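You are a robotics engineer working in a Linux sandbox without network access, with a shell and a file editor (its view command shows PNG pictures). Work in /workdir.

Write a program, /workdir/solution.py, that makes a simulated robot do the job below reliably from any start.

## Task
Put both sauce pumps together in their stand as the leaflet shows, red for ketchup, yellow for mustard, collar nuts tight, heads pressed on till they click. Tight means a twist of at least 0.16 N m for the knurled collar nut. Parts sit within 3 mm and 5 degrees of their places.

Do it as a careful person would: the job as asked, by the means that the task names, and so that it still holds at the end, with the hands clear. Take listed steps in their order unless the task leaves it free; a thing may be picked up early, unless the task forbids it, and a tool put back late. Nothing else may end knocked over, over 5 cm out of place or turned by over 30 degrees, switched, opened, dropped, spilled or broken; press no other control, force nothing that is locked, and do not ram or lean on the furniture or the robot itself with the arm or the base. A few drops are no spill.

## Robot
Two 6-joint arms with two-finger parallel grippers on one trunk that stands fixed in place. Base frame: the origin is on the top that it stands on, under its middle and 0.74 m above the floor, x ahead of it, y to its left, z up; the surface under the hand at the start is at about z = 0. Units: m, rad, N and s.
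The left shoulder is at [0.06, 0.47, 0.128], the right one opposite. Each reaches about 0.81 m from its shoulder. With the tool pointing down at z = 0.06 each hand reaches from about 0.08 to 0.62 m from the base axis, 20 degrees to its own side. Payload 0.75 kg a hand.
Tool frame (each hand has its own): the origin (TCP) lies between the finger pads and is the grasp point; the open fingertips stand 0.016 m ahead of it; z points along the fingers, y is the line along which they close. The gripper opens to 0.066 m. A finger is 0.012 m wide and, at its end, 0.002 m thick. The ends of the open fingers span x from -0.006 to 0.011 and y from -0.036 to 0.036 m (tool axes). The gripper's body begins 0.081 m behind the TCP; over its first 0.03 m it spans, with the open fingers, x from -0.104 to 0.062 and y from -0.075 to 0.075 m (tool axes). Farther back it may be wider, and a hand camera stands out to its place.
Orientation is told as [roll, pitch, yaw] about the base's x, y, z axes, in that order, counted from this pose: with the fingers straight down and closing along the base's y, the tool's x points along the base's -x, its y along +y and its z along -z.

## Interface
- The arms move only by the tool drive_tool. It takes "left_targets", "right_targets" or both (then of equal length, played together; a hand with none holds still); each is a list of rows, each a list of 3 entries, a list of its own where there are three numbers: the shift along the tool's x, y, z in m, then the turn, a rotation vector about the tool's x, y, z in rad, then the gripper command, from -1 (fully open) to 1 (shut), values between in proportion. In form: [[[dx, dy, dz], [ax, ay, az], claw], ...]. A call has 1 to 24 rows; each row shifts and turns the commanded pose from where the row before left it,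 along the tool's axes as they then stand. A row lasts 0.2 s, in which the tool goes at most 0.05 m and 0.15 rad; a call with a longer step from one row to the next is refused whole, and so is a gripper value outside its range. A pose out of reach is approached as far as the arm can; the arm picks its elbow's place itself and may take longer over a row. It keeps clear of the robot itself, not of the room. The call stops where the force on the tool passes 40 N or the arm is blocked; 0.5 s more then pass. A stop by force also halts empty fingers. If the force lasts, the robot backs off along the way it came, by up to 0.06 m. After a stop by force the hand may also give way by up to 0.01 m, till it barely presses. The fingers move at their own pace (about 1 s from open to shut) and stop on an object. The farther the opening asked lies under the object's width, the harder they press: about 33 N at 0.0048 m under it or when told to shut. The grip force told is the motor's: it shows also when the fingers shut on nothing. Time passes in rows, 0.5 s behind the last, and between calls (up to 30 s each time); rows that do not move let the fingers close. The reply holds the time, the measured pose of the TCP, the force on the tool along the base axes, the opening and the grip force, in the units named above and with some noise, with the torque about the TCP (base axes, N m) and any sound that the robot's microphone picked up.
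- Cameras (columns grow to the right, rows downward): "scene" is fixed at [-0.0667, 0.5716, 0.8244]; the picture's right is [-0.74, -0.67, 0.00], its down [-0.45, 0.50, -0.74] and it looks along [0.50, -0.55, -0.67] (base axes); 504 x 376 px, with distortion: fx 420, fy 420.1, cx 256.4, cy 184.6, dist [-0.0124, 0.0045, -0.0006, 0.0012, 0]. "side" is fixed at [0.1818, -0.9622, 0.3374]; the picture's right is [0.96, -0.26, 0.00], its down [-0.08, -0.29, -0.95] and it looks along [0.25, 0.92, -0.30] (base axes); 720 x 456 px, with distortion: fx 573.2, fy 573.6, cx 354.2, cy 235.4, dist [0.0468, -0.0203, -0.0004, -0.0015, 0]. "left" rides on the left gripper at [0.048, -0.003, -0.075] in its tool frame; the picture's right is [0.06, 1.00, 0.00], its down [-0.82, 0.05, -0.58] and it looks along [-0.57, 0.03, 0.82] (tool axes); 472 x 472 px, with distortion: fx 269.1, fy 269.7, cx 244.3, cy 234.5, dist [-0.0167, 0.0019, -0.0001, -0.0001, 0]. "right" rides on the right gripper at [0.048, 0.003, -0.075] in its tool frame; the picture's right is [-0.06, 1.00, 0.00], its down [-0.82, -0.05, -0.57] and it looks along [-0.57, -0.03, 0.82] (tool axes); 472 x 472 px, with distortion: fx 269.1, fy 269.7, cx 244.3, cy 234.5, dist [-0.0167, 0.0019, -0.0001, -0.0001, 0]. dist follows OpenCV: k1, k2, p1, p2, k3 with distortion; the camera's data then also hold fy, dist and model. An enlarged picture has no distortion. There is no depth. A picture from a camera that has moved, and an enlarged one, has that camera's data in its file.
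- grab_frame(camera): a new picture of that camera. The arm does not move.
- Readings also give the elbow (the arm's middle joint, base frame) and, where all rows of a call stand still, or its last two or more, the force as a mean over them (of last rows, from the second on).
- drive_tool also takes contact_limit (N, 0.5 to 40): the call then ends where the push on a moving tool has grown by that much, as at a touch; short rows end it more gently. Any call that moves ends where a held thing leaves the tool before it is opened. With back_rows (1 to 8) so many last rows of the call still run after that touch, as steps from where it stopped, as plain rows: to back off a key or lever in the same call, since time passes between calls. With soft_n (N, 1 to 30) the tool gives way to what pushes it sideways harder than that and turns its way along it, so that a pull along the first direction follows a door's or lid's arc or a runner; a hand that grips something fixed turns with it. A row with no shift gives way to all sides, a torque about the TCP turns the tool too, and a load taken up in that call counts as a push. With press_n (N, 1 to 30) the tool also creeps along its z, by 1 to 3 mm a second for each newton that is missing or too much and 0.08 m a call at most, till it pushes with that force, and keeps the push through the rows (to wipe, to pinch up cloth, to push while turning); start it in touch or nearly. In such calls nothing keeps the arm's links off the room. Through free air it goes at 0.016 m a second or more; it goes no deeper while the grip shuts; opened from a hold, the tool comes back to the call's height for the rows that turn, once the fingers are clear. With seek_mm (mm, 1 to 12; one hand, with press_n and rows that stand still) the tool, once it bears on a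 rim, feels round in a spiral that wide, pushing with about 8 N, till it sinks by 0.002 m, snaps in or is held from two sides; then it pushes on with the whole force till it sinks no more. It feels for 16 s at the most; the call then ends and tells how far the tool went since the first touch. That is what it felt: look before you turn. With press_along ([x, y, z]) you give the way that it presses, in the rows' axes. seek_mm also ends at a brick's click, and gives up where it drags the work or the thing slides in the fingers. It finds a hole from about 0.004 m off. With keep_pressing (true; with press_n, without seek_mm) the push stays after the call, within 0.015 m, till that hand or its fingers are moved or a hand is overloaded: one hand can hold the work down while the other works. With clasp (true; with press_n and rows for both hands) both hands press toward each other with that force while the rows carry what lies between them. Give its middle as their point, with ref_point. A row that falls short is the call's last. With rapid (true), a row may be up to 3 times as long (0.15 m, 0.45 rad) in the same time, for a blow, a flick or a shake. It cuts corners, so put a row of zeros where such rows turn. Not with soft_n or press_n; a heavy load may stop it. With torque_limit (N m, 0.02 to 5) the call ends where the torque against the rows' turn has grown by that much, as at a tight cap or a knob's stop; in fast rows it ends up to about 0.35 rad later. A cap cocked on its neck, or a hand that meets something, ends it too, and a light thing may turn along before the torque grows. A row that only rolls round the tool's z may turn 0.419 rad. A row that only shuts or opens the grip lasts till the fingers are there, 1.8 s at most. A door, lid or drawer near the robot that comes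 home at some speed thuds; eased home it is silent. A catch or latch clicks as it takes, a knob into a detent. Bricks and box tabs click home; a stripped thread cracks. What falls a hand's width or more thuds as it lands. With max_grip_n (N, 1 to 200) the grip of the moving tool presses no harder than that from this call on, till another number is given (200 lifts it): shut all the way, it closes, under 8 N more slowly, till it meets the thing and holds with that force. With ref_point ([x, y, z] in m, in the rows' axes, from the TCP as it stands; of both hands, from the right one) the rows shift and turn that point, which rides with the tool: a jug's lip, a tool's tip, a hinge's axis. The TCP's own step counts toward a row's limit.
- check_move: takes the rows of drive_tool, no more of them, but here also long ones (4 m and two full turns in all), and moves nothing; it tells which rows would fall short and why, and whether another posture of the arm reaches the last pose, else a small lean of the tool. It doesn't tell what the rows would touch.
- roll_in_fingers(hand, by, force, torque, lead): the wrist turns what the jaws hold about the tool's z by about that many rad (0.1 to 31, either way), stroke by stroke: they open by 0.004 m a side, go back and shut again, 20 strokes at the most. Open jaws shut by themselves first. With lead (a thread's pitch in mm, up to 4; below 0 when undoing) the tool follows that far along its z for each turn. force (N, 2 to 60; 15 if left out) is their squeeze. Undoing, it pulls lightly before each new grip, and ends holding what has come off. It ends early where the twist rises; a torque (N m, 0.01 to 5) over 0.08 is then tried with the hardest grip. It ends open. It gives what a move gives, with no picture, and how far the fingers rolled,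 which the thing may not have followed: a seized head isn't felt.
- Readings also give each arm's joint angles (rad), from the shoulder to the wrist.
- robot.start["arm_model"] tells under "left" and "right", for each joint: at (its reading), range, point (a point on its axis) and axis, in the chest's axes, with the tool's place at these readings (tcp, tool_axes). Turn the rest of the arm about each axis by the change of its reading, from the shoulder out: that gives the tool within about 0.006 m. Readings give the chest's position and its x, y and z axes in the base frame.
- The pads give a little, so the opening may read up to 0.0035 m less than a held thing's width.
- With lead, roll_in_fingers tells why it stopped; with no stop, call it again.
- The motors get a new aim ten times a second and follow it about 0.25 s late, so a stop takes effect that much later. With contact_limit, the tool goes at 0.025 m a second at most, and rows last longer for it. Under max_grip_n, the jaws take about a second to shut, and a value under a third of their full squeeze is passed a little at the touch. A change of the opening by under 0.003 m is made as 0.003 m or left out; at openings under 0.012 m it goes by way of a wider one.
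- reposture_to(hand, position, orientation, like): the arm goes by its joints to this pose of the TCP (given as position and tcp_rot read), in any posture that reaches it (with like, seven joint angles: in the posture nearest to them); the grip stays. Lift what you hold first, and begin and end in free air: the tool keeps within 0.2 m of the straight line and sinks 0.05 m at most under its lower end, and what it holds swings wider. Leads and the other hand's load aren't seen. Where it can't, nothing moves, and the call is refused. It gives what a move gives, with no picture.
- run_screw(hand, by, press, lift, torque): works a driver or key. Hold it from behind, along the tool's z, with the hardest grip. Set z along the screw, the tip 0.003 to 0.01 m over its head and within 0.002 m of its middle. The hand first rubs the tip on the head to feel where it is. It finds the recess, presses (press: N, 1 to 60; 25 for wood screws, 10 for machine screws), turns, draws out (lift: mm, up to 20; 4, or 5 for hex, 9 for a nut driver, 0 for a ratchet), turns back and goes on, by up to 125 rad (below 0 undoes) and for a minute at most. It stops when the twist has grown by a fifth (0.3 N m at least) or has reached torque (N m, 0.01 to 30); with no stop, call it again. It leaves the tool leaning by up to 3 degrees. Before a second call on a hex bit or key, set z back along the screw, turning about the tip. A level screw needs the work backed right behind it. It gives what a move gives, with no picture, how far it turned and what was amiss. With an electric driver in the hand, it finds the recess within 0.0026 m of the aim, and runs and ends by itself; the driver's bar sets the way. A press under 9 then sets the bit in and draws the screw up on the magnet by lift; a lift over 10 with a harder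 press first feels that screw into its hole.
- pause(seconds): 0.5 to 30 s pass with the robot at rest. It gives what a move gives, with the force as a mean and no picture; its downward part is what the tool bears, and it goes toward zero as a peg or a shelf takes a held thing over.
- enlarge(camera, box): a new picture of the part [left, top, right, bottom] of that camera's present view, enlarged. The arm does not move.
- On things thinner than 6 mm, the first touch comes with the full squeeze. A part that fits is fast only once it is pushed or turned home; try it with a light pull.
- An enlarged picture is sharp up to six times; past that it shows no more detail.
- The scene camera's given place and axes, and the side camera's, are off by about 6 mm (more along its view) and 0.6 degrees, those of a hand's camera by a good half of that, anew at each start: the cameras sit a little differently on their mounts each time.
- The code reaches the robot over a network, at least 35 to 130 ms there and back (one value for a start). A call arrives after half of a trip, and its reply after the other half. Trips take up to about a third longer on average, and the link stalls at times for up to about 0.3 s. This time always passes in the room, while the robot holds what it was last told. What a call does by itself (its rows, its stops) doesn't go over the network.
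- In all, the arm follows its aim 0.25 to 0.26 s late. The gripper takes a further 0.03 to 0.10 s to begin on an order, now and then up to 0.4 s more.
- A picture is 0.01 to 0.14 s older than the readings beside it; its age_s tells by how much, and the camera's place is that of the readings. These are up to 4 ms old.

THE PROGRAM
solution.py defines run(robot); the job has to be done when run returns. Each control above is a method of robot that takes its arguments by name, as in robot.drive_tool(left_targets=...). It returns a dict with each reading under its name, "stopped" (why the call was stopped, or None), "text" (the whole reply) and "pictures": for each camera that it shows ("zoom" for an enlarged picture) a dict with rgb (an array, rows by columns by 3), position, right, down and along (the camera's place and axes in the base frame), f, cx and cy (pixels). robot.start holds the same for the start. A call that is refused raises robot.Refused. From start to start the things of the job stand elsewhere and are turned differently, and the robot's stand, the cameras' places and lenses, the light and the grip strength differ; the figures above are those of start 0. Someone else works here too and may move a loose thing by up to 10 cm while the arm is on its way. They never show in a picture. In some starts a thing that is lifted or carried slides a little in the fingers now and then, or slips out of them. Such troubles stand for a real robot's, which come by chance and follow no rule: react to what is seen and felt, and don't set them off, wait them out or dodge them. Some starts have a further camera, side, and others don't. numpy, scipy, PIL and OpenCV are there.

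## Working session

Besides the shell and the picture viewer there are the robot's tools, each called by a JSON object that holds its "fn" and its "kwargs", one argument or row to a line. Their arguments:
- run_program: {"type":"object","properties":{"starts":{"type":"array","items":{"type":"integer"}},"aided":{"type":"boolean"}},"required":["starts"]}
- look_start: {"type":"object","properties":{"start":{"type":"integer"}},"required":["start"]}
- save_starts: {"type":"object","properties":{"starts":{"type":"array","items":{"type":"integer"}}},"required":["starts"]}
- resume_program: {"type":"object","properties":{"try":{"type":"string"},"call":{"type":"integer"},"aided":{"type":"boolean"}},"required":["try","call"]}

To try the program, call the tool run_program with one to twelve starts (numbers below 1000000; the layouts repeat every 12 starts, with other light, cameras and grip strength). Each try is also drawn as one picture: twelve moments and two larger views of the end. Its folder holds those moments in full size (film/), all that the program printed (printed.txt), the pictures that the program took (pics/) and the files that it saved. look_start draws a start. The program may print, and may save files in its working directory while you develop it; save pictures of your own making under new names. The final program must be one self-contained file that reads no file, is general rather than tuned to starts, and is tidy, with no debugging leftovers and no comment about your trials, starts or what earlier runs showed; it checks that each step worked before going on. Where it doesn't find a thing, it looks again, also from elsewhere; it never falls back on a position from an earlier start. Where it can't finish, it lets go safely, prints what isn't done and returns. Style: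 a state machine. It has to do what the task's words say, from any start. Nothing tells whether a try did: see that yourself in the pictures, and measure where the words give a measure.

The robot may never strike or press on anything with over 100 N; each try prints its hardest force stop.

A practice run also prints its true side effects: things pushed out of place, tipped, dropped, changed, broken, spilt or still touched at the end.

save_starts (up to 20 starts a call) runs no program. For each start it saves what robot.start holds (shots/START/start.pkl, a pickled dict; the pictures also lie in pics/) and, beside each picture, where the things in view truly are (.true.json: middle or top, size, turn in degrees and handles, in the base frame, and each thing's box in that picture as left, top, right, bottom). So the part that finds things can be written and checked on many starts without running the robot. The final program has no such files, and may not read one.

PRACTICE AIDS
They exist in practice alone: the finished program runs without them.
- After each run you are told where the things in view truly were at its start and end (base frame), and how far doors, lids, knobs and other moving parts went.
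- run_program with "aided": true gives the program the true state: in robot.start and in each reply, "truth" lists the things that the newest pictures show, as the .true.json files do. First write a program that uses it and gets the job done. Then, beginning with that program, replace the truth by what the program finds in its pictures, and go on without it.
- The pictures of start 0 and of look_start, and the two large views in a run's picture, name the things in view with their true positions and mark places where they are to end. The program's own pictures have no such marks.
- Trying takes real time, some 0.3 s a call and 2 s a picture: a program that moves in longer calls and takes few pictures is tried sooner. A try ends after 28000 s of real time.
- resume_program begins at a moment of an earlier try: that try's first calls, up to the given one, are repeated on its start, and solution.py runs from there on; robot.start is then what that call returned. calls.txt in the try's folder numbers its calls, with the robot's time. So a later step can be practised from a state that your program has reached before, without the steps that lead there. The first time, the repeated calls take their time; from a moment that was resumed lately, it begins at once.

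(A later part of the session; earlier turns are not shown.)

```bash
cd /workdir && cat src/70_eyes.py src/80_planner.py src/85_cell.py
```

```text
# ---------------------------------------------------------------- looking at the things

class Eyes:
    """Corrects the atlas from the cameras' pictures."""

    SURE, GOOD = 0.5, 0.73
    TRUNK = limb(0 * Z, 0.9 * Z, 0.025)

    def __init__(self, robot, atlas, arms, things):
        self.atlas, self.arms, self.things = atlas, arms, things
        self.fixed = [Camera(robot, atlas, name) for name in ("scene", "side") if name in robot.start["pictures"]]

    def visible(self, camera, thing, lens):
        """The thing's edge points and tangents that this lens of the camera shows."""
        eye, frame = camera.pose[:3, 3], thing.pose
        points, tangents = thing.shape.edges(apply(inv(frame), eye))
        placed = apply(frame, points)
        seen = lens.shows(apply(inv(camera.pose), placed))
        robot = [self.TRUNK] + [solid for arm in self.arms for solid in arm.solids(camera)]
        for shape, at in [(other.shape, other.pose) for other in self.things] + robot:
            back = inv(at)
            seen[seen] = ~shape.hides(apply(back, placed[seen]), apply(back, eye))
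        return points[seen], tangents[seen]

    def frame_box(self, camera, things):
        """The part of the picture that holds these things, wherever they may be."""
        low, high, lens = [], [], camera.lens
        for thing in things:
            points, tangents = self.visible(camera, thing, lens)
            if len(points):
                frame, slope = thing.seen_from(camera)
                spots, _, slopes = lens.trace(frame, points, tangents)
                margin = 5 + 2.5 * np.sqrt(np.einsum("nij,jk,nik->ni", slopes, self.atlas.doubt(slope), slopes))
                low.append((spots - margin).min(0))
                high.append((spots + margin).max(0))
        if not low:
            return None
        low, high = np.clip(np.min(low, 0), 0, None), np.minimum(np.max(high, 0), lens.size)
        size = np.ceil(lens.size * np.clip(max((high - low) / lens.size), 1 / 6, 1))
        corner = np.clip((low + high - size) / 2, 0, lens.size - size).astype(int)
        return [*corner, *(corner + size)]

    def witnesses(self, arm, things):
        """The two cameras, other than the arm's own, that show these things best."""
        def worth(camera):
            counts = [len(self.visible(camera, thing, camera.lens)[0]) for thing in things]
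            shown = sum(min(count, 50) for count in counts if count > 14)
            return shown ** 2 * camera.lens.focal / norm(camera.pose[:3, 3] - things[0].pose[:3, 3])

        others = self.fixed + [other.camera for other in self.arms if other is not arm]
        return [camera for camera in sorted(others, key=worth, reverse=True)[:2] if worth(camera)]

    def fit(self, view, thing):
        """The thing's fit to the view and the slope of its pose; None if too little of it shows."""
        points, tangents = self.visible(view.camera, thing, view)
        if len(points) < 14:
            return None, None
        frame, slope = thing.seen_from(view.camera)
        fit = Fit(view, frame, self.atlas.doubt(slope), points, tangents)
        return (fit, slope) if len(points) > min(2 * fit.blur, 55) else (None, None)

    def check(self, view, thing):
        """The fit's quality, with the atlas corrected, if the thing is found; 0 if not; None if out of sight."""
        fit, slope = self.fit(view, thing)
        if fit is None:
            return None
        if fit.quality < self.SURE + min(0.004 * fit.blur, 0.15) - (0.12 if thing.kind == "spring" else 0):
            return 0
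        self.atlas.correct(slope, fit.information, fit.pull)
        return fit.quality

    def locate(self, views, thing):
        """Like check, for several views.  A thing that may have moved and fits badly is also sought a little way off."""
        before = self.atlas.save()
        votes = {view: self.check(view, thing) for view in views}
        views = [view for view in views if votes[view] is not None]
        if not views:
            return None
        quality = np.mean([votes[view] for view in views])
        to_beat, best = quality + 0.08, self.atlas.save()
        for lead in range(len(views) if quality < self.GOOD and not thing.firm else 0):
            self.atlas.restore(before)
            thing.loosen(thing.slack())
            wider = np.mean([self.check(view, thing) or 0 for view in views[lead:] + views[:lead]])
            if wider > to_beat:
                to_beat, quality, best = wider, wider, self.atlas.save()
        self.atlas.restore(best if quality > 0.3 else before)
        return quality if quality > 0.3 else 0

    def look(self, cameras, things, frame=()):
        """Locates the things in a picture from each camera, enlarged round those in frame."""
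        views = [camera.view(self.frame_box(camera, frame)) for camera in cameras]
        return {thing: self.locate(views, thing) for thing in things}

    def calibrate(self, arm, views):
        """Finds the camera's place on the hand from the open fingers, which stay dark in all these views."""
        brightest = np.max([view.rgb for view in views], 0)
        view = View({"rgb": brightest, "f": views[0].focal, "cx": views[0].centre[0], "cy": views[0].centre[1]}, arm.camera)
        shape = finger_shape(arm.opening)
        frame, slope = Body.seen_from(arm, arm.camera)
        seen = view.shows(apply(frame, shape.points))
        fit = Fit(view, frame, self.atlas.doubt(slope), shape.points[seen], shape.tangents[seen])
        if fit.quality > self.SURE:
            self.atlas.correct(slope, fit.information, fit.pull)

    def register(self):
        """Finds the fixed cameras' true places from the things on the map, the largest first."""
        things = sorted((thing for thing in self.things if thing.parent is None), key=lambda thing: -len(thing.shape.cloud))
        for camera in self.fixed:
            view = camera.view(self.frame_box(camera, things))
            for thing in things:
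                self.check(view, thing)
# ---------------------------------------------------------------- choosing grips and ways

class Handling(NamedTuple):
    """How one kind of part is held (mm, N, degrees)."""
    tips: float      # height of the fingertips on it
    top: float
    width: float
    squeeze: float
    steepest: float  # most lean of the fingers
    turns: int       # ways round that are as good as each other


class Seat(NamedTuple):
    """Where one kind of part goes (mm, degrees)."""
    base: str        # what it ends in
    height: float    # and how high in that
    short: float     # how much higher it may stay
    play: float
    sway: float      # how far it may lean there
    gates: list      # on its way: what it is lined up with, the height on that at which the two meet, and its halts over that


HANDLING = {
    "jar": Handling(tips=52, top=80, width=3, squeeze=30, steepest=30, turns=4),
    "lid": Handling(tips=13, top=27, width=36, squeeze=20, steepest=30, turns=4),
    "barrel": Handling(tips=96, top=104, width=28, squeeze=25, steepest=30, turns=24),
    "ball": Handling(tips=-3, top=7, width=14, squeeze=10, steepest=60, turns=24),
    "spring": Handling(tips=38, top=56, width=19.5, squeeze=10, steepest=60, turns=24),
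    "piston": Handling(tips=58, top=88, width=11.6, squeeze=20, steepest=60, turns=24),
    "nut": Handling(tips=7, top=26, width=46, squeeze=20, steepest=30, turns=24),
    "head": Handling(tips=6, top=24, width=31.5, squeeze=25, steepest=30, turns=1),
}
SEATS = {
    "jar": Seat("stand", BAY_FLOOR, short=3, play=0.8, sway=0.3, gates=[("stand", 41, (12, 3, -6, -32.5))]),
    "lid": Seat("jar", 73, short=2.5, play=1.0, sway=0.4, gates=[("jar", 80, (12, 3, -7))]),
    "barrel": Seat("lid", -63, short=3, play=0.8, sway=0.5, gates=[("lid", 27, (12, 3, -6, -90))]),
    "ball": Seat("barrel", 10.5, short=4, play=0.1, sway=0, gates=[("barrel", 104, (18, 9))]),
    "spring": Seat("barrel", 4.5, short=12, play=0.1, sway=0, gates=[("barrel", 104, (12, 3, -7, -35))]),
    "piston": Seat("barrel", 60.5, short=4, play=0.3, sway=1.5, gates=[("barrel", 104, (12, 3, -6, -43.5))]),
    "nut": Seat("lid", 27, short=5, play=0.8, sway=1.5, gates=[("piston", 65, (33, 3, -16)), ("barrel", 93, (4, -3))]),
    "head": Seat("piston", 82.5, short=3, play=0.3, sway=1.5, gates=[("piston", 88, (12, 3, -5.5))]),
}
PAD, TIP, POINT = np.array([(2, 0, 10), (2.5, 0, 13), (2.8, 0, 16)]) * MM
CRUISE = 0.13


class Halt(NamedTuple):
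    """A point of a part's way down: upright, so high over a mouth on a guide, or on the table (None)."""
    guide: Thing
    mouth: np.ndarray
    height: float

    def at(self, higher=0.0):
        """The part's pose there."""
        rise = Z * (self.height + higher)
        if self.guide is None:
            return shifted(self.mouth, rise)
        square = self.guide if self.guide.kind == "jar" else self.guide.lineage()[0]
        return pose((self.guide.pose @ self.mouth)[:3, 3], square.pose[:3, :3]) @ pose(rise)


def wide(kind):
    """The opening with which the fingers go round a part."""
    return min(Arm.OPEN, (HANDLING[kind].width + 20) * MM)


def hover(kind):
    """How far above its grip the hand waits and looks."""
    return max(HANDLING[kind].top - HANDLING[kind].tips + 18, 35) * MM


def grips(kind):
    """Tool poses in the part's frame."""
    handling = HANDLING[kind]
    if kind == "jar":
        holds = [(rot(Z * k * 90 * DEG) @ Y * 36 * MM, (k + flip) * 90 * DEG) for k in range(4) for flip in (0, 2)]
    else:
        holds = [(0 * Z, k * 15 * DEG) for k in range(24) if kind != "head" or 3 <= k % 12 <= 9]
    for tilt in np.arange(0, handling.steepest + 1, 10) * DEG:
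        height = handling.tips + 6 * math.cos(tilt) + 6 * math.sin(tilt)
        for point, azimuth in holds:
            axes = tool_axes(azimuth, tilt)
            yield pose(-axes @ TIP if kind == "ball" else point + Z * height * MM - axes @ PAD, axes)


def alike(kind, in_tool):
    """The part's poses in the tool that can't be told from this one."""
    if kind == "ball":
        return [pose(in_tool[:3, 3], grip[:3, :3].T) for grip in grips(kind)]
    return [in_tool @ flat(yaw=2 * math.pi * k / HANDLING[kind].turns) for k in range(HANDLING[kind].turns)]


def gap(points, boxes):
    """The least distance from these points to these boxes, up to 5 cm; below zero inside."""
    points = points[((points > boxes[:, 0].min(0) - 0.05) & (points < boxes[:, 1].max(0) + 0.05)).all(1)]
    return float((abs(points[:, None] - boxes.mean(1)) - (boxes[:, 1] - boxes[:, 0]) / 2).max(2).min(initial=0.05))


def post(centre, *tiers):
    """Points round an upright post, given as tiers of radius and top."""
    tops = [0] + [top for _, top in tiers]
    return np.concatenate([circle(int(radius / 0.003)) * radius + (*centre[:2], z)
                           for (radius, top), low in zip(tiers, tops) for z in steps(low, top, 0.02)])


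class Space:
    """What a hand, and the part that it carries, must keep clear of."""

    def __init__(self, cloud, opening, part=None, in_tool=None):
        self.cloud, self.tall = cloud, cloud[cloud[:, 2] > 0.1]
        self.bodies = [(np.eye(4), hand_boxes(opening))]
        if part:
            self.bodies.append((in_tool, part.shape.bounds()))
        self.corners = np.concatenate([apply(frame, grid(*box.T)) for frame, boxes in self.bodies for box in boxes])

    def height(self, tool):
        return float(apply(tool, self.corners)[:, 2].min())

    def gap(self, tool):
        return min([self.height(tool)] + [gap(apply(inv(tool @ frame), self.cloud), boxes) for frame, boxes in self.bodies])

    def forearm_gap(self, arm, joints):
        elbow, wrist = arm.chain.links(joints + arm.bend(joints))[1][[2, 4]]
        along = np.clip((self.tall - elbow) @ (wrist - elbow) / norm(wrist - elbow) ** 2, 0, 1)
        return float(np.linalg.norm(self.tall - elbow - along[:, None] * (wrist - elbow), axis=1).min()) - 0.045

    def cost(self, arm, tool, rise):
        """How awkward it is to come straight down to this tool pose from so far above."""
        cost = 0.0
        for height in (rise, 0.0):
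            joints = arm.joints_for(shifted(tool, Z * height))
            if joints is None:
                return math.inf
            cost += (max(0, arm.chain.stretch(joints) - 0.92) / 0.04) ** 2 + 0.1 * joints[5] ** 2 + 0.3 * joints[3] ** 2
        least = min([self.forearm_gap(arm, joints)] + [self.gap(shifted(tool, Z * z)) for z in steps(0, rise, 0.025)])
        return cost + (max(0, 0.012 - least) / 0.005) ** 2 if least > 0.5 * MM else math.inf

    def passable(self, arm, start, end, ends, cruise, margin):
        """Whether the line between these joints keeps clear and high, the more so the farther from the way's ends."""
        count = 2 + int(abs((end - start) * (0.6, 0.6, 0.45, 0.3, 0.3, 0.15)).sum() / 0.02)
        for share in sorted(np.linspace(0, 1, count), key=lambda s: abs(s - 0.5)):
            joints = start + (end - start) * share
            tool = arm.tool_at(joints)
            aside = [(between(tool, at), least, height) for at, least, height in ends]
            clear = min([margin] + [least + 0.3 * norm(step * (1, 1, 1, 0.1, 0.1, 0.1)) for step, least, _ in aside])
            high = min([cruise] + [height + 1.5 * max(norm(step[:2]) - 0.03, 0) for step, _, height in aside])
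            if self.height(tool) < high or self.gap(tool) < clear or self.forearm_gap(arm, joints) < min(clear, 0):
                return False
        return True

    def route(self, arm, goal):
        """Joint readings that lead to goal clear of everything; where it can be, higher than all loose things."""
        start, end = arm.joints, arm.joints_for(goal)
        if end is None:
            raise NoWay(f"the {arm.side} arm can't reach there")
        ends = [(at, self.gap(at) - 2 * MM, self.height(at) - 5 * MM) for at in (arm.pose, goal)]
        random = np.random.default_rng(0)

        def stops(near):
            for _ in range(120):
                lift, back, side = random.uniform(0, 1, 3) * (0.25, 0.25, 0.2) * random.uniform(0.3, 1, 3)
                tool = arm.tool_at(near + ((start + end) / 2 - near) * random.uniform(0, 1) ** 2)
                inward = unit((arm.chain.shoulder - tool[:3, 3]) * (1, 1, 0))
                stop = arm.joints_for(shifted(tool, Z * lift + inward * back + np.cross(Z, inward) * side * random.uniform(-1, 1)))
                if stop is not None:
                    yield stop

        def length(way):
            return sum(norm(there - here) for here, there in zip([start, *way], way))

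        def free(here, there):
            key = id(here), id(there), cruise, margin
            if key not in tested:
                tested[key] = self.passable(arm, here, there, ends, cruise, margin)
            return tested[key]

        early, late, tested = list(stops(start)), list(stops(end)), {}
        ways = [[end]] + [[stop, end] for stop in early + late] + [[a, b, end] for a in early[:40] for b in late[:40]]
        ways.sort(key=lambda way: length(way) + 0.3 * len(way))
        for cruise, margin in ((CRUISE, 0.03), (0.0, 0.025), (0.0, 0.012)):
            for way in ways:
                legs = list(zip([start, *way], way))
                if all(free(*leg) for leg in [legs[0], legs[-1], *legs[1:-1]]):
                    return way
        raise NoWay(f"no clear way for the {arm.side} arm")


class Planner:
    """Chooses arm and grip for a part and, where no arm can well take it all the way, a place in between."""

    DETOUR = 12.0

    def __init__(self, cell, part, whim=0):
        """With some whim the choice differs from try to try."""
        self.cell, self.part, self.kind, self.known = cell, part, part.kind, {}
        self.whim, self.random = whim, np.random.default_rng(whim)
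        self.space = Space(cell.cloud(part), wide(part.kind))

    def cost(self, arm, tool, rise):
        key = arm, rise, *np.round(tool[:3], 4).ravel()
            slant = math.acos(np.clip(-tool[2, 2], -1, 1)) / (30 * DEG if self.kind == "ball" else 15 * DEG)
            self.known[key] = 0.5 * slant ** 2 + self.space.cost(arm, tool, rise) + self.random.uniform(0, self.whim)

    def bring(self, arm, in_tool, way):
        """The cost of taking the part down this way, and the pose in the tool to reckon with for that."""
        goal = way[-1].at()
        rise = round(way[0].at(0.01)[2, 3] - goal[2, 3], 3)
        return min(((self.cost(arm, goal @ inv(held), rise), held) for held in alike(self.kind, in_tool)), key=first)

    def direct(self, start, way):
        """Cost, arm and grip for one move from start and down the way."""
        takes = [(self.cost(arm, start @ grip, hover(self.kind)), arm, grip)
                 for arm in self.cell.arms for grip in grips(self.kind)]
        best = math.inf, None, None
        for cost, arm, grip in sorted(takes, key=first):
            if cost < best[0]:
                best = min(best, (cost + self.bring(arm, inv(grip), way)[0], arm, grip), key=first)
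        return best

    def spots(self, arms):
        """Ways down to free places on the table, those first that these arms reach best."""
        def ease(spot):
            tools = [(arm, pose(spot + Z * 0.08, tool_axes(heading(spot - arm.chain.shoulder)))) for arm in arms]
            return sum(min(self.cost(arm, tool, 0.05), 10) for arm, tool in tools) - 20 * room(spot)

        def room(spot):
            return min(np.linalg.norm((self.space.cloud - spot)[:, :2], axis=1).min() - radius, 0.07)

        radius = np.linalg.norm(self.part.shape.cloud[:, :2], axis=1).max()
        free = sorted((spot for spot in self.cell.table if room(spot) > 0.025), key=ease)
        yaw = heading(self.cell.stand.pose[:3, 0])
        return [[Halt(None, flat(*spot, yaw), height) for height in (0.01, 0.0)] for spot in free]

    def plan(self, way):
        """Arm, grip and way down for the part's next move."""
        cost, arm, grip = self.direct(self.part.pose, way)
        options = [(cost, arm, grip, way)]
        if cost > self.DETOUR and self.kind != "ball":
            for spot in self.spots(self.cell.arms)[:4]:
                cost, arm, grip = self.direct(self.part.pose, spot)
                options.append((self.DETOUR + cost + self.direct(spot[-1].at(), way)[0], arm, grip, spot))
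        cost, *move = min(options, key=first)
        if cost == math.inf:
            raise Trouble(f"no arm can move {self.part}")
        return move

    def put_down(self, arm):
        """A way down to the table for the part as this arm holds it."""
        for spot in self.spots(self.cell.arms):
            if self.bring(arm, self.part.local, spot)[0] < 3 * self.DETOUR:
                return spot
        raise Trouble(f"no place to put {self.part} down")

    def from_above(self, axis, point, tilts):
        """Arm and tool pose (in the part's frame) that have this point of the tool on the part's axis."""
        poses = [pose(axis - axes @ point, axes) for tilt in tilts for axes in (tool_axes(k * 15 * DEG, tilt) for k in range(24))]
        cost, arm, grip = min(((self.cost(arm, self.part.pose @ grip, 0.03), arm, grip)
                               for arm in self.cell.arms for grip in poses), key=first)
        if cost == math.inf:
            raise Trouble(f"no arm reaches {self.part} from above")
        return arm, grip
# ---------------------------------------------------------------- both arms among the things

class Cell:
    """Moves the arms clear of the things and of each other, and shows them the table from many sides."""

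    # Bearing from the shoulder toward the middle (degrees), distance, and the fingers' lean (degrees).
    OUTLOOKS = [(45, 0.30, 10), (78, 0.30, 10), (115, 0.22, 0), (70, 0.17, 0), (20, 0.17, 0), (10, 0.32, 10)]
    PARKED = (-15, 0.25, 0)
    ALOFT = 0.32

    def __init__(self, robot):
        self.atlas, self.things, self.table, self.out = Atlas(), [], [], None
        self.arms = [Arm(robot, self.atlas, side) for side in ("right", "left")]
        self.eyes = Eyes(robot, self.atlas, self.arms, self.things)
        self.finder = Finder(self.eyes)
        self.stand, self.leaflet = Thing(self.atlas, "stand"), Thing(self.atlas, "leaflet")
        bases = [post(arm.chain.shoulder, (0.1, 0.02), (0.07, 0.17)) for arm in self.arms]
        self.robot_cloud = np.concatenate(bases + [post(0 * Z, (0.055, 0.09), (0.03, 0.6))])

    def cloud(self, but=None):
        return np.concatenate([apply(thing.pose, thing.shape.cloud) for thing in self.things if thing is not but] + [self.robot_cloud])

    def space(self, arm):
        """What this arm must keep clear of, the other hand included."""
        other = next(other for other in self.arms if other is not arm)
        hand = [apply(other.pose, grid(*np.linspace(*box, 4).T)) for box in hand_boxes(other.opening)[-len(HAND_BOXES) - 2:]]
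        return Space(np.concatenate([self.cloud(arm.held), *hand]), arm.opening, arm.held, arm.held and arm.held.local)

    def travel(self, arm, goal):
        """Takes the tool to goal; the other arm is parked first."""
        if self.out not in (None, arm):
            self.park(self.out)
        self.out = arm
        arm.drive(self.space(arm).route(arm, goal), pace=0.04)

    def park(self, arm):
        """Takes the hand out of the way, to where its camera watches the stand."""
        goal = self.outlook(arm, *self.PARKED)
        to_stand = self.stand.pose[:3, 3] - goal[:3, 3]
        watching = (pose(goal[:3, 3], tool_axes(heading(to_stand), tilt * DEG)) for tilt in (25, 15))
        self.travel(arm, next((at for at in watching if self.stand in self.things and arm.joints_for(at) is not None), goal))
        self.out = None

    def rise(self, arm, least):
        """Lifts the tool straight up, so far at least and on till it is clear, as far as the arm reaches."""
        space, goal = self.space(arm), arm.pose
        for height in np.arange(0.01, least + 0.11, 0.005):
            higher = shifted(arm.pose, Z * height)
            if arm.joints_for(higher) is None:
                break
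            goal = higher
            if height >= least and space.gap(goal) > 5 * MM:
                break
        arm.move(goal, 5 * MM, 1)

    def first_free(self, arm, goals):
        """The first of these tool poses that the arm reaches with room to spare."""
        space = self.space(arm)
        return next((goal for goal in goals if arm.joints_for(goal) is not None and space.gap(goal) > 8 * MM), None)

    def outlook(self, arm, bearing, distance, tilt):
        azimuth = -math.copysign(DEG, arm.chain.shoulder[1]) * bearing
        point = arm.chain.shoulder * (1, 1, 0) + rot(Z * azimuth) @ X * distance + Z * self.ALOFT
        return pose(point, tool_axes(azimuth, tilt * DEG))

    def shoot(self, arm, goal):
        self.travel(arm, goal)
        view = arm.camera.view()
        return Shot(arm, arm.joints, view)

    def look_round(self):
        """Shots from above all things; they also show each camera's place on its hand."""
        shots = []
        for arm in self.arms:
            self.rise(arm, self.ALOFT - arm.pose[2, 3])
            own = [self.shoot(arm, self.outlook(arm, *outlook)) for outlook in self.OUTLOOKS + [self.PARKED]]
            self.out = None
            self.eyes.calibrate(arm, [shot.view for shot in own])
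            shots += own
        return shots

    def look_over(self, centres, height):
        """Shots from this height, each centre from two sides, by the nearer arm or the one that holds a part."""
        def lookout(arm, centre, swing, tilt):
            axes = tool_axes(heading(centre - arm.chain.shoulder) + swing, tilt)
            camera = pose(axes=axes) @ arm.camera.mount
            ray = camera[:3, :3] @ arm.camera.lens.rays(arm.camera.lens.size * (0.5, 0.25))
            return pose(centre + ray * height / ray[2] - camera[:3, 3], axes)

        shots, arms = [], [arm for arm in self.arms if arm.held] or self.arms
        for arm in sorted(arms, key=lambda arm: arm is not self.out):
            for centre, swing in itertools.product(centres, (-20 * DEG, 20 * DEG)):
                if arm is min(arms, key=lambda arm: norm(centre - arm.chain.shoulder)):
                    goal = self.first_free(arm, (lookout(arm, centre, swing, tilt * DEG) for tilt in range(0, 50, 10)))
                    with contextlib.suppress(NoWay):
                        shots += [] if goal is None else [self.shoot(arm, goal)]
        return shots

    def map_table(self):
        """Notes the points between the things as places that are surely on the table."""
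        outline = cv2.convexHull(np.float32([thing.pose[:2, 3] for thing in self.things if thing is not self.leaflet]))
        points = grid(np.arange(-0.3, 0.7, 0.025), np.arange(-0.7, 0.7, 0.025), [0])
        self.table = [point for point in points if cv2.pointPolygonTest(outline, tuple(point[:2]), False) >= 0]
```

```bash
cd /workdir && cat src/75_finder.py dev/dbg.py dev/x1.py dev/ed.py dev/lg.sh build.sh
```

```text
# ---------------------------------------------------------------- finding things on the table

class Shot(NamedTuple):
    """A whole picture, and the joint readings that it was taken at."""
    arm: Arm
    joints: np.ndarray
    view: View


class Template:
    """The level edges and the coloured spots of a thing and its load, as they show from above."""

    def __init__(self, root):
        family = [(thing, inv(root.pose) @ thing.pose) for thing in root.family()]

        def open_above(points):
            return ~np.any([thing.shape.hides(apply(inv(at), points), apply(inv(at), Z * 3)) for thing, at in family], 0)

        points = np.concatenate([apply(at, thing.shape.points) for thing, at in family])
        tangents = np.concatenate([thing.shape.tangents @ at[:3, :3].T for thing, at in family])
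        kept = np.flatnonzero(open_above(points) & (abs(tangents[:, 2]) < 0.1) & (points[:, 2] > 2 * MM))
        kept = kept[::1 + len(kept) // 70]
        self.points, self.tangents = points[kept], tangents[kept]
        along = abs(self.tangents[:, 0]) > abs(self.tangents[:, 1])
        self.groups = [group for group in (along, ~along) if group.any()]
        spots = [(apply(at, point), colour or thing.colour) for thing, at in family for point, colour in thing.shape.spots]
        self.spots = [(point, colour) for point, colour in spots if open_above(point[None])[0]]
        self.radius = max(norm(point[:2]) for point in [*self.points, *(point for point, _ in self.spots)])
        self.cell = max(3 * MM, self.radius / 25)
        period = {"jar": math.pi / 2, "lid": math.pi / 2, "nut": 0.01}.get(root.kind, 2 * math.pi)
        self.yaws = steps(0, period, 1.5 * self.cell / self.radius)[:-1]

    def match(self, view, camera, free, centre, reach):
        """The best few scores and poses on the table within reach of centre; only free pixels count."""
        rim, half = math.ceil(self.radius / self.cell) + 1, math.ceil(reach / self.cell)
        line = np.arange(-half - rim, half + rim + 1) * self.cell
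        cells = np.stack(np.meshgrid(line + centre[0], line + centre[1], [0.0], indexing="ij"), -1)[:, :, 0]
        planes, layers = {}, {}

        def plane(height):
            if height not in planes:
                points = apply(inv(camera), cells + Z * height).astype(np.float32)
                spots = view.project(points)
                planes[height] = points, spots, view.shows(points) & free[view.pixels(spots)]
            return planes[height]

        def layer(height, channel):
            points, spots, usable = plane(height)
            if isinstance(channel, str):
                painted = view.colours[channel][view.pixels(spots)] & usable
                return np.minimum(2 * cv2.blur(painted.astype(np.float32), (3, 3)), 1)
            along = (rot(Z * channel * math.pi / BINS) @ X) @ camera[:3, :3]
            across = (along[:2] * points[..., 2:] - points[..., :2] * along[2])[..., ::-1] * (-1, 1)
            near = view.nearness(spots, direction_bin(across), 0.8 * self.cell * view.focal / abs(points[..., 2]))
            near = (near * usable).astype(np.float32)
            return near - cv2.blur(near, (9, 9))

        def mean(marks):
            total = np.zeros((2 * half + 1, 2 * half + 1), np.float32)
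            for point, channel in marks:
                key = round(point[2] / self.cell) * self.cell, channel
                if key not in layers:
                    layers[key] = layer(*key)
                i, j = rim + np.rint(point[:2] / self.cell).astype(int)
                total += layers[key][i:i + len(total), j:j + len(total)]
            return total / max(len(marks), 1)

        scores = []
        for turn in (rot(Z * yaw) for yaw in self.yaws):
            sides = [mean(list(zip(self.points[group] @ turn.T, direction_bin(self.tangents[group] @ turn.T))))
                     for group in self.groups]
            edges = 0.75 * np.min(sides, 0) + 0.25 * np.max(sides, 0)
            scores.append(edges + 0.5 * mean([(turn @ point, colour) for point, colour in self.spots]))
        best, turns, found = np.max(scores, 0), np.argmax(scores, 0), []
        for _ in range(3):
            i, j = np.unravel_index(best.argmax(), best.shape)
            found.append((float(best[i, j]), flat(*cells[i + rim, j + rim], self.yaws[turns[i, j]])))
            best[max(i - 6, 0):i + 7, max(j - 6, 0):j + 7] = -1
        return found


class Finder:
    """Finds a thing in some shots; it counts as found only where two of them agree on it."""

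    def __init__(self, eyes):
        self.eyes, self.atlas = eyes, eyes.atlas

    def free_pixels(self, shot):
        """The pixels that neither a known thing nor a finger covers."""
        arm, free = shot.arm, np.ones(shot.view.size[::-1], np.uint8)
        fingers = hand_boxes(arm.opening)[:2 * len(FINGER_SLABS)]
        clouds = [apply(thing.pose, thing.shape.cloud) for thing in self.eyes.things]
        for cloud in clouds + [apply(arm.pose, grid(*box.T)) for box in fingers]:
            spots = shot.view.project(apply(inv(arm.camera.pose), cloud)).clip(-5000, 5000)
            cv2.fillConvexPoly(free, cv2.convexHull(spots.astype(np.int32)), 0)
        return cv2.erode(free, np.ones((5, 5))) > 0

    def guesses(self, template, shots, near):
        found = []
        for shot in shots:
            shot.arm.stand_at(shot.joints)
            camera = shot.arm.camera.pose
            centre, reach = near or (camera[:3, 3] + 0.3 * camera[:3, 2], 0.33 + template.radius)
            matches = template.match(shot.view, camera, self.free_pixels(shot), centre, reach)
            found += [(score, shot, frame) for score, frame in matches if score > 0.15]
        return sorted(found, key=lambda guess: -guess[0])[:10]

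    @staticmethod
    def painted(template, thing, shot):
        """Whether each of the thing's colours shows at about half of its spots or more."""
        frame, view, shown = inv(shot.arm.camera.pose) @ thing.pose, shot.view, {}
        for point, colour in template.spots:
            around = view.project(apply(frame, point)) + grid((-1.5, 0, 1.5), (-1.5, 0, 1.5))
            shown.setdefault(colour, []).append(view.colours[colour][view.pixels(around)].any())
        return all(np.mean(spots) > 0.39 for spots in shown.values())

    def confirm(self, template, thing, lead, shots):
        """Fits the thing where the template matched in the lead shot, then checks it in the others."""
        lead.arm.stand_at(lead.joints)
        frame, slope = thing.seen_from(lead.arm.camera)
        sight, up = unit(frame[:3, 3]), frame[:3, 2]
        matched = np.zeros((6, 6))
        matched[:3, :3] = (np.eye(3) - np.outer(sight, sight)) / (1.2 * template.cell) ** 2
        matched[3:, 3:] = np.outer(up, up) / (4 * DEG) ** 2
        self.atlas.correct(slope, matched, np.zeros(6))
        quality = self.eyes.check(lead.view, thing)
        if not quality or not self.painted(template, thing, lead):
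            return False

        agreed = self.votes(thing, [shot for shot in shots if shot is not lead])
        return bool(agreed) and quality + max(agreed) > (1.15 if template.spots else 1.35)

    def votes(self, thing, shots, shifty=False):
        """The qualities of the thing's good fits to these shots, unless most that should show it don't."""
        def shown(shot):
            shot.arm.stand_at(shot.joints)
            return len(self.eyes.visible(shot.arm.camera, thing, shot.view)[0])

        votes = [self.eyes.locate([shot.view], thing) if shifty else self.eyes.check(shot.view, thing)
                 for shot in sorted(shots, key=shown, reverse=True) if shown(shot)]
        agreed = [vote for vote in votes if vote]
        return agreed if len(agreed) > votes.count(0) / 2 else []

    def attempt(self, thing, shots, test):
        """Keeps what test does to the atlas, and the thing on the map, only if it comes out true."""
        family, saved, now = thing.family(), self.atlas.save(), {shot.arm: shot.arm.joints for shot in shots}
        self.eyes.things += [member for member in family if member not in self.eyes.things]
        if not test():
            self.forget(thing)
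            self.atlas.restore(saved)
            return False
        for arm, joints in now.items():
            arm.stand_at(joints)
        return True

    def forget(self, thing):
        self.eyes.things[:] = [other for other in self.eyes.things if other not in thing.family()]

    def recheck(self, thing, shots):
        """Whether the thing is where the atlas has it, or nearly."""
        return self.attempt(thing, shots, lambda: sum(sorted(self.votes(thing, shots, True))[-2:]) > 1.3)

    def find(self, thing, shots, near=None):
        """Looks for a thing that stands on the table, anywhere or within near = (centre, reach)."""
        def stands(shot, frame):
            thing.settle(None, frame, on_table(0.1, 30 * DEG))
            return self.confirm(template, thing, shot, shots)

        self.forget(thing)
        template, saved = Template(thing), self.atlas.save()
        guesses = self.guesses(template, shots, near)
        self.atlas.restore(saved)
        return any(self.attempt(thing, shots, lambda: stands(shot, frame)) for _, shot, frame in guesses)
# ---- development hooks
import pickle, time, os, sys, traceback, builtins
np.set_printoptions(precision=1, suppress=True, linewidth=200)
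U6 = np.r_[[1000] * 3, [1 / DEG] * 3]
LOG = open('log.txt', 'w', buffering=1)
def say(*a): builtins.print(*a, file=LOG)
def print(*a):
    say('PRINT', *a); builtins.print(str(' '.join(map(str, a)))[:110]) if D.prints < 7 or not str(a[0]).startswith('trouble') else 0; D.prints += 1
class D: n = 0; ov = None; view = None; moves = []; calls = 0; robot = None; truth = []; known = {}; save = True; t = 0; prints = 0; quiet = False; stop = None
def flush(keep=0):
    while len(D.ovs) > keep:
        view = next(iter(D.ovs)); ov = D.ovs.pop(view)
        if D.save: os.makedirs('ov', exist_ok=True); cv2.imwrite('ov/%04d.jpg' % view.n, ov[..., ::-1], [1, 80])
D.ovs = {}; D.fits = []
_vinit = View.__init__
def _vinit2(self, *a): _vinit(self, *a); self.n = D.calls
View.__init__ = _vinit2
_init = Fit.__init__
def _fit(self, view, frame, cov, points, tangents):
    _init(self, view, frame, cov, points, tangents)
    D.last = 'n%d q%.2f b%.0f s%.1f %s' % (len(points), self.quality, self.blur, self.surprise, self.step * U6)
    if D.quiet: return
    if view not in D.ovs:
        flush(3); D.ovs[view] = cv2.resize(view.rgb, None, fx=1.3, fy=1.3, interpolation=cv2.INTER_CUBIC)
    for f, c, r in ((frame, (255, 0, 255), 4), (nudge(frame, self.step), (0, 255, 255) if self.quality > Eyes.SURE else (0, 0, 255), 7)):
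        for u in view.project(apply(f, points)): cv2.circle(D.ovs[view], tuple(int(v) for v in np.round(np.clip(((u + .5) * 1.3 - .5) * 8, -1e5, 1e5))), r, c, -1, cv2.LINE_AA, 3)
Fit.__init__ = _fit
_efit = Eyes.fit
def _efit2(self, view, thing):
    r = _efit(self, view, thing)
    if not D.quiet and r[0]: D.fits.append((view.n, thing.kind, nudge(r[0].frame, r[0].step), r[0].quality, r[0].points, view.camera.name, thing.parent is not None and not isinstance(thing.parent, Thing)))
    if not D.quiet and r[0]: say('   fit c%d %s x%.1f %-9s' % (view.n, view.camera.name[:2], view.focal / view.camera.lens.focal, (thing.colour or '-')[0] + thing.kind), D.last)
    return r
Eyes.fit = _efit2
_look = Eyes.look
def _look2(self, cameras, things, frame=()):
    r = _look(self, cameras, things, frame)
    if not D.quiet: say('   LOOK c%d' % D.calls, '+'.join(c.name[:2] for c in cameras), ' '.join('%s:%s' % (t.kind, '-' if q is None else '%.2f' % q) for t, q in r.items()))
    return r
Eyes.look = _look2
def _quiet(name):
    f = getattr(Finder, name)
    def g(self, thing, shots, *a):
        D.quiet = True; t = time.process_time()
        try: r = f(self, thing, shots, *a)
        finally: D.quiet = False
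        say('  ', name, thing, len(shots), r, thing.pose[:3, 3] * 1e3, 'yaw %.0f lean %.0f cpu %.1f' % (heading(thing.pose[:3, 0]) / DEG, lean(thing.pose) / DEG, time.process_time() - t)); return r
    setattr(Finder, name, g)
_quiet('find'); _quiet('recheck')
def extra(r): return [l for l in r['text'].split('\n') if not l.startswith(('left', 'right', 'chest', 't:'))]
class Spy:
    def __init__(s, r): D.robot = s; s.r = r; s.start = r.start; s.Refused = r.Refused; s.note(r.start)
    def note(s, r):
        D.t = r.get('t', D.t)
        if r.get('truth'):
            t = r['truth']; D.truth = t['things'] if isinstance(t, dict) and 'things' in t else t
    def __getattr__(s, k):
        f = getattr(s.r, k)
        def g(**a):
            D.calls += 1; r = f(**a); s.note(r)
            if k not in ('enlarge', 'grab_frame'):
                D.moves.append((D.calls, k, {x: y for x, y in a.items() if 'targets' not in x}, {x: y for x, y in r.items() if x not in ('pictures', 'truth', 'text')}))
                if extra(r): say('  NOTE c%d' % D.calls, extra(r))
            return r
        return g
_drive = Arm.drive
def _drive2(self, path, *a, **k):
    b = self.pose; _drive(self, path, *a, **k)
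    say('    c%d %s drive%d %s miss %s F %s w %.1f' % (D.calls, self.side[0], len(path), between(b, self.tool_at(path[-1]))[:3] * 1e3, between(self.tool_at(path[-1]), self.pose)[:3] * 1e3, np.array(self.reply[self.side + '_force']), self.opening * 1e3))
Arm.drive = _drive2
_push = Arm.push
def _push2(self, f):
    r = _push(self, f); say('    c%d push F %.1f at %s' % (D.calls, r, self.pose[:3, 3] * 1e3)); return r
Arm.push = _push2
def tell(part):
    for t in D.truth:
        if t['name'].split()[-1] == part.kind and norm(np.array(t['centre'][:2]) - part.pose[:2, 3]) < .045: say('  TRUTH', t['name'], np.array(t['centre']) * 1e3, 'yaw', t.get('yaw'), 'tilt', t.get('tilt'), '| mine', part.pose[:3, 3] * 1e3, 'yaw %.1f lean %.1f' % (heading(part.pose[:3, 0]) / DEG, lean(part.pose) / DEG), 'stand', [x['yaw'] for x in D.truth if 'stand' in x['name']])
def _state(name):
    f = getattr(Job, name)
    def g(self):
        p = self.part; a = self.arm; info = ''
        if name == 'choose':
            checkpoint(self)
            if D.stop and self.steps and self.steps[0][1] == D.stop: return self.finish
        if name in ('recover', 'search'): checkpoint(self)
        if name == 'reach': info = '%s tilt %.0f az %.0f -> %s' % (a.side, math.acos(np.clip(-self.over_part()[2, 2], -1, 1)) / DEG, heading(-self.over_part()[:3, 0]) / DEG, self.way[0].guide or self.way[0].mouth[:2, 3] * 1e3)
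        if name in ('carry', 'line_up', 'back_off', 'let_go'): info = 'h%.0f inhand %s lean %.1f miss %s tilt %.0f' % (self.way[min(self.halt, len(self.way) - 1)].height * 1e3, (part_shift(self)) * U6, lean(p.pose) / DEG, self.miss(self.way[min(self.halt, len(self.way) - 1)])[:3] * 1e3, math.acos(np.clip(-a.pose[2, 2], -1, 1)) / DEG)
        say('STATE %s c%d t%.0f real%.0f cpu%.0f' % (name, D.calls, D.t, time.time() - T0, time.process_time()), '' if name == 'choose' else p, info)
        try: return f(self)
        finally:
            if name in ('verify', 'tighten', 'press'): say('  RESULT', p, p.local[:3, 3] * 1e3, 'lean %.1f' % (lean(p.local) / DEG)); tell(p)
    g.__name__ = name; setattr(Job, name, g)
def part_shift(job):
    return min((between(h, job.part.local) for h in alike(job.part.kind, inv(job.grip))), key=lambda s: norm(s[3:]) + 20 * norm(s[:3]))
for _n in 'survey search choose reach grasp carry line_up lower back_off let_go verify tighten press recover give_up finish'.split(): _state(_n)
class _P(pickle.Pickler):
    def persistent_id(s, o):
        if o is D.robot: return 'robot'
        if isinstance(o, type) and globals().get(o.__name__) is o: return 'class:' + o.__name__
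        for k, v in SHAPES.items():
            if o is v: return 'shape:' + k
class _U(pickle.Unpickler):
    def persistent_load(s, p): return D.robot if p == 'robot' else SHAPES[p[6:]] if p.startswith('shape:') else globals()[p[6:]]
def checkpoint(job):
    for a in job.cell.arms: a.reply = {k: v for k, v in a.reply.items() if k not in ('pictures', 'truth')}
    os.makedirs('ck', exist_ok=True)
    with open('ck/%04d.pkl' % D.calls, 'wb') as f: _P(f).dump(job)
def restore(run, call):
    D.calls = call
    return _U(open('/workdir/runs/%s/ck/%04d.pkl' % (run, call), 'rb')).load()
T0 = time.time()
RESUME = None
def run(robot):
    robot = Spy(robot)
    try:
        if RESUME: job = restore(*RESUME[:2]); job.run(getattr(job, RESUME[2]))
        else: job = Job(robot); job.run(job.survey)
    except Exception: say(traceback.format_exc()); builtins.print(traceback.format_exc()[-400:])
    finally: flush(); pickle.dump(D.moves, open('moves.pkl', 'wb')); pickle.dump(D.fits, open('fits.pkl', 'wb')); say('END c%d t%.0f real%.0f' % (D.calls, D.t, time.time() - T0))
_vf = Job.verify
def _vf2(self):
    part = self.part; r = _vf(self)
    if part.kind in ('ball', 'spring') and part.firm and part.colour == 'yellow':
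        barrel = self.parts['barrel', part.colour]
        arm, grip = Planner(self.cell, barrel).from_above(Z * 0.21, np.array([0.048, 0, -0.075]), [0])
        self.cell.travel(arm, barrel.pose @ grip)
        arm.camera.view(self.cell.eyes.frame_box(arm.camera, [barrel])); say('PEER c%d' % D.calls)
    return r
Job.verify = _vf2
def sub(f, a, b, n=1):
    f = '/workdir/' + f; s = open(f).read(); assert s.count(a) >= 1, (f, a); open(f, 'w').write(s.replace(a, b) if n == 0 else s.replace(a, b, n))
def cut(f, a, b, new):
    f = '/workdir/' + f; s = open(f).read(); i = s.index(a); j = s.index(b, i); open(f, 'w').write(s[:i] + new + s[j:])
G, K, S, A, V, R, E, F, P, C, J, Dg = ['src/%s.py' % n for n in '10_geometry 20_kinematics 30_shapes 40_atlas 50_vision 60_arm 70_eyes 75_finder 80_planner 85_cell 90_job'.split()] + ['dev/dbg.py']
#!/bin/bash
# lg.sh run from to [pattern-to-drop]: log lines between calls
python3 - "$@" <<'PY'
import sys,re
run,a,b=sys.argv[1],int(sys.argv[2]),int(sys.argv[3]); drop=sys.argv[4] if len(sys.argv)>4 else None
c=0
for l in open(f'/workdir/runs/{run}/log.txt'):
    m=re.search(r'\bc(\d+)\b',l)
    if m: c=int(m.group(1))
    if a<=c<=b and not (drop and re.search(drop,l)):
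        l=re.sub(r' +',' ',l.rstrip()).replace('[ ','[').replace(' ]',']').replace('. ',' ').replace('.]',']').replace("the ","").replace(" pump's","")
        print(re.sub(r' t\d+ real\d+ cpu\d+','',l)[:200])
PY
#!/bin/bash
cd /workdir
python3 - "$@" <<'PY'
import sys,glob
parts=[open(f).read().strip('\n') for f in sorted(glob.glob('src/*.py'))+sys.argv[1:]]
open('solution.py','w').write('\n\n\n'.join(parts)+'\n')
PY
python3 -m py_compile solution.py
```

```bash
cd /workdir && dev/lg.sh 021_start6 601 720 'fit c|LOOK' | cut -c1-170 | head -90
```

```text
PEER c601
STATE choose c601
STATE reach c601 red piston right tilt 20 az 45 -> red barrel
 c603 r drive2 [109 212.1 -9.2] miss [-2 -0.1 4.5] F [-6.2 -7.8 -1.8] w 30.9
 c606 r drive1 [2.1 -0.4 -20.7] miss [-0.6 0.3 -0.6] F [-2.4 -2.9 -0.3] w 30.9
 c608 r drive1 [0.7 -0.4 -13.9] miss [0.1 -0.6 1.1] F [0.6 0.8 3.6] w 30.9
 c610 r drive3 [-0.1 0.5 -33.8] miss [0.8 0.3 0.2] F [1.1 0.7 3.1] w 30.9
STATE grasp c611 red piston
 c613 r drive3 [-0 -0.1 40.1] miss [0.8 0.6 -2.2] F [2.8 2.9 -3.2] w 10.9
STATE carry c614 red piston h-44 inhand [1 0.6 -1.4 -0.6 0.4 0.3] lean 0.4 miss [141.7 134.7 -36.4] tilt 20
 c615 r drive2 [-142.1 -135 117.1] miss [0.7 -4.1 -4.3] F [4.9 5.4 3.4] w 10.9
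 c620 r drive2 [-0.6 4.1 -19.5] miss [-0.7 -0.1 -0.2] F [-0.2 0.2 3.2] w 10.9
STATE line_up c623 red piston h12 inhand [0.9 0.5 -0.7 -0.5 0.4 0.3] lean 0.2 miss [-0.3 -0.2 -0.5] tilt 21
STATE lower c623 red piston
 c624 r drive1 [0.6 0.4 -8.4] miss [-0.3 -0.1 -0.6] F [-0.5 -0.1 2.8] w 10.9
 c625 r drive1 [0 0 0] miss [0.2 -0.2 -0.7] F [1.2 0.6 2] w 10.9
STATE line_up c628 red piston h3 inhand [0.9 0.5 -0.7 -0.5 0.5 0.2] lean 0.1 miss [-0.1 -0.1 -1.4] tilt 21
STATE lower c628 red piston
 c629 r drive1 [0.4 0.1 -2.5] miss [-0 -0.3 -0.7] F [0.4 -0.1 3.5] w 10.9
 c630 r drive1 [-0.1 0.4 -1.9] miss [0.1 0.6 0.1] F [-0.2 0 3.1] w 10.9
 c631 r drive1 [-0.2 -1.2 -2.7] miss [0.5 1.4 0.9] F [0.3 0 6.9] w 10.9
 c632 r drive1 [0 0 0] miss [0 0 0] F [-1.4 -1.4 3.7] w 10.9
STATE line_up c635 red piston h-6 inhand [1.8 0.4 -1 -0.4 1.5 0.2] lean 0.6 miss [-0.1 0.1 0.7] tilt 21
STATE lower c635 red piston
 c636 r drive1 [-0.1 -0.9 -9.5] miss [1.3 2.1 4] F [2.1 2.8 6.6] w 10.9
 c637 r drive1 [0 0 0] miss [0.2 0.3 0] F [-0.1 -0.1 3.6] w 10.9
STATE back_off c640 red piston h-6 inhand [4.3 0.3 -2.2 -0.3 3.9 0.2] lean 2.1 miss [0.1 0.1 -4.8] tilt 22
 c641 r drive1 [-1.1 -2.5 3.1] miss [-0.2 1.3 -2.6] F [3.7 6.2 0.5] w 10.9
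 c642 r drive1 [0.2 -1.3 2.6] miss [-0.8 0.5 -0.4] F [4.4 6.6 0.7] w 10.9
 c643 r drive1 [1 -0.4 0.4] miss [-0.2 -0.5 -1.1] F [-0.5 0 -3.7] w 10.9
STATE lower c643 red piston
 c644 r drive1 [-0 0.4 -8.6] miss [1.7 2.1 5.6] F [-1.1 -0.2 5.8] w 10.9
 c645 r drive1 [0 0 0] miss [0.1 0.3 0.1] F [0 0.6 3] w 10.9
STATE back_off c648 red piston h-6 inhand [7.1 0.4 -3.6 -0.4 6.6 0.2] lean 1.7 miss [0.3 0.1 -6.1] tilt 25
 c649 r drive1 [-1.4 -1.8 3] miss [-0.3 -0.4 -0.7] F [4.5 5.7 0.2] w 10.9
 c650 r drive1 [0.5 0.5 0.6] miss [0.2 0.3 1.8] F [-1.5 -1.4 -3.9] w 10.9
 c651 r drive1 [-0.3 -0.5 -1.8] miss [0.2 0.5 -1.1] F [4 4 0.2] w 10.9
STATE lower c651 red piston
 c652 r drive1 [-0.2 -0.5 -8.3] miss [1.4 1.5 5.6] F [0.1 1.5 7.5] w 10.9
 c653 r drive1 [0 -0 0] miss [-0.1 0.2 -0.1] F [-1.8 -1.5 3.1] w 10.9
STATE back_off c656 red piston h-6 inhand [9.6 0.5 -5.1 -0.4 9.1 0.3] lean 1.6 miss [0.5 -0.1 -6.8] tilt 27
STATE let_go c656 red piston h-6 inhand [9.6 0.5 -5.1 -0.4 9.1 0.3] lean 1.6 miss [0.5 -0.1 -6.8] tilt 27
 c658 r drive4 [0.1 0 50.2] miss [1.2 -0.2 2.2] F [1.1 0.5 -3.1] w 22.8
STATE verify c658 red piston
 RESULT red piston [0 0 60.5] lean 0.0
 TRUTH red piston [286 -150 155] yaw -98.0 tilt 1 | mine [290.2 -153.5 79.7] yaw -92.2 lean 0.1 stand [-93.0]
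PRINT trouble: red piston is not where it was
STATE recover c661 red piston
 c664 r drive2 [0.1 0.1 30.1] miss [-0.2 -0.1 -0.2] F [0.9 -0.7 -3.2] w 32.0
STATE search c665 red piston
 c666 r drive1 [-25.6 -0.2 -12.8] miss [-0.3 -0.1 1.6] F [-3.6 -5.6 -3.4] w 66.0
 c668 r drive1 [7.1 -14.4 -1.9] miss [-0.9 1.4 -0.6] F [4.6 6.4 2] w 66.0
 recheck stand 2 True [276.5 -209.7 -0.5] yaw -92 lean 0 cpu 0.1
 recheck red piston 2 True [291.9 -152.2 102.4] yaw -95 lean 3 cpu 0.1
STATE choose c669
STATE reach c669 red piston right tilt 3 az 55 -> red barrel
 c671 r drive1 [22 21.9 -29.3] miss [-0.6 -0.6 1.7] F [-4.5 -5.9 -3.2] w 32.0
 c674 r drive1 [-2.3 -2.5 -7.5] miss [0.9 -0.4 -1] F [5.3 7.6 2.5] w 32.0
 c676 r drive3 [-0.9 0.1 -30.9] miss [-1.1 0.5 -0.4] F [5.5 7.4 1.4] w 32.0
 c677 r drive1 [1.1 -0.5 0.4] miss [-0.2 -0.2 -0.5] F [-1.6 0.4 -2.7] w 32.0
STATE grasp c678 red piston
 c680 r drive3 [-0 -0.1 40] miss [0.3 0.4 -1.4] F [1.6 0.7 -4.8] w 10.9
STATE carry c681 red piston h-6 inhand [-1 -0.1 0.5 0 -0.2 0] lean 1.2 miss [1.1 -0.1 33.9] tilt 1
 c682 r drive1 [-2.1 -0.9 9.2] miss [0.5 -0.1 0] F [1.1 0.7 -4.6] w 10.9
PRINT trouble: red barrel is not where it was
STATE recover c689 red piston
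 c691 r drive2 [0.1 -0 30.2] miss [-0.2 0 2.5] F [-4.1 -5.8 -5.3] w 10.9
STATE search c691 red piston
 c692 r drive1 [-23.8 -2.5 -11.9] miss [2.5 -1.6 2.8] F [5.9 6.3 5.3] w 10.9
 c694 r drive1 [4.6 -12.9 -2.5] miss [-0.8 1.6 -1.9] F [5 7.1 2.9] w 10.5
 recheck stand 2 True [276.5 -209.6 -0.5] yaw -92 lean 0 cpu 0.1
 recheck red barrel 2 False [290 -153.4 19.2] yaw -93 lean 0 cpu 0.0
 find red barrel 2 False [290 -153.4 19.2] yaw -93 lean 0 cpu 0.1
 c696 r drive1 [114.2 17.5 1.6] miss [-0.5 1.5 2.7] F [-5.5 -6.8 -5.1] w 10.5
 c698 r drive1 [4.4 -16.9 -2.4] miss [-1 -0.4 -1] F [8.4 8.7 4.7] w 10.5
 c700 r drive1 [-122 128.3 1.1] miss [0.2 -0.9 0.6] F [-4.4 -10.3 -5.6] w 10.5
 c702 r drive1 [8.7 -12.4 -0.5] miss [0.7 0.3 -2.6] F [5.9 11.3 3.9] w 10.5
 c704 r drive1 [-128.3 -109.7 2.7] miss [0.1 -1.9 -4] F [2.1 6.6 2.7] w 10.5
 c706 r drive1 [11.1 -10 3.6] miss [-0 -0.1 -1.7] F [1.8 6 1.4] w 10.5
 c708 r drive1 [108 -95.4 1.8] miss [-0.9 2.1 1.3] F [4.1 4.4 2.1] w 10.5
 c710 r drive1 [4.4 -17.9 -1.2] miss [-0.1 -0.1 0.2] F [3.8 4.4 2.1] w 10.5
 recheck stand 10 True [276.5 -209.7 -0.6] yaw -92 lean 0 cpu 0.3
 recheck red barrel 10 True [288.7 -153.7 19.2] yaw -93 lean 1 cpu 0.2
STATE carry c711 red piston h12 inhand [-1.2 -0.3 1.8 0.1 0.1 -0.1] lean 0.2 miss [-18.2 -132.4 43.7] tilt 0
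 c712 r drive1 [18.6 132 -18.7] miss [0.7 -1.3 1.2] F [-3 -5.2 -2.7] w 10.5
 c717 r drive2 [0.4 2.4 -25.9] miss [-0.3 0.9 2.1] F [-5.4 -5.9 -2.6] w 10.5
 c718 r drive1 [0.3 -1 -2.2] miss [0.3 -0.6 1.2] F [0.9 3.7 3.3] w 10.5
```

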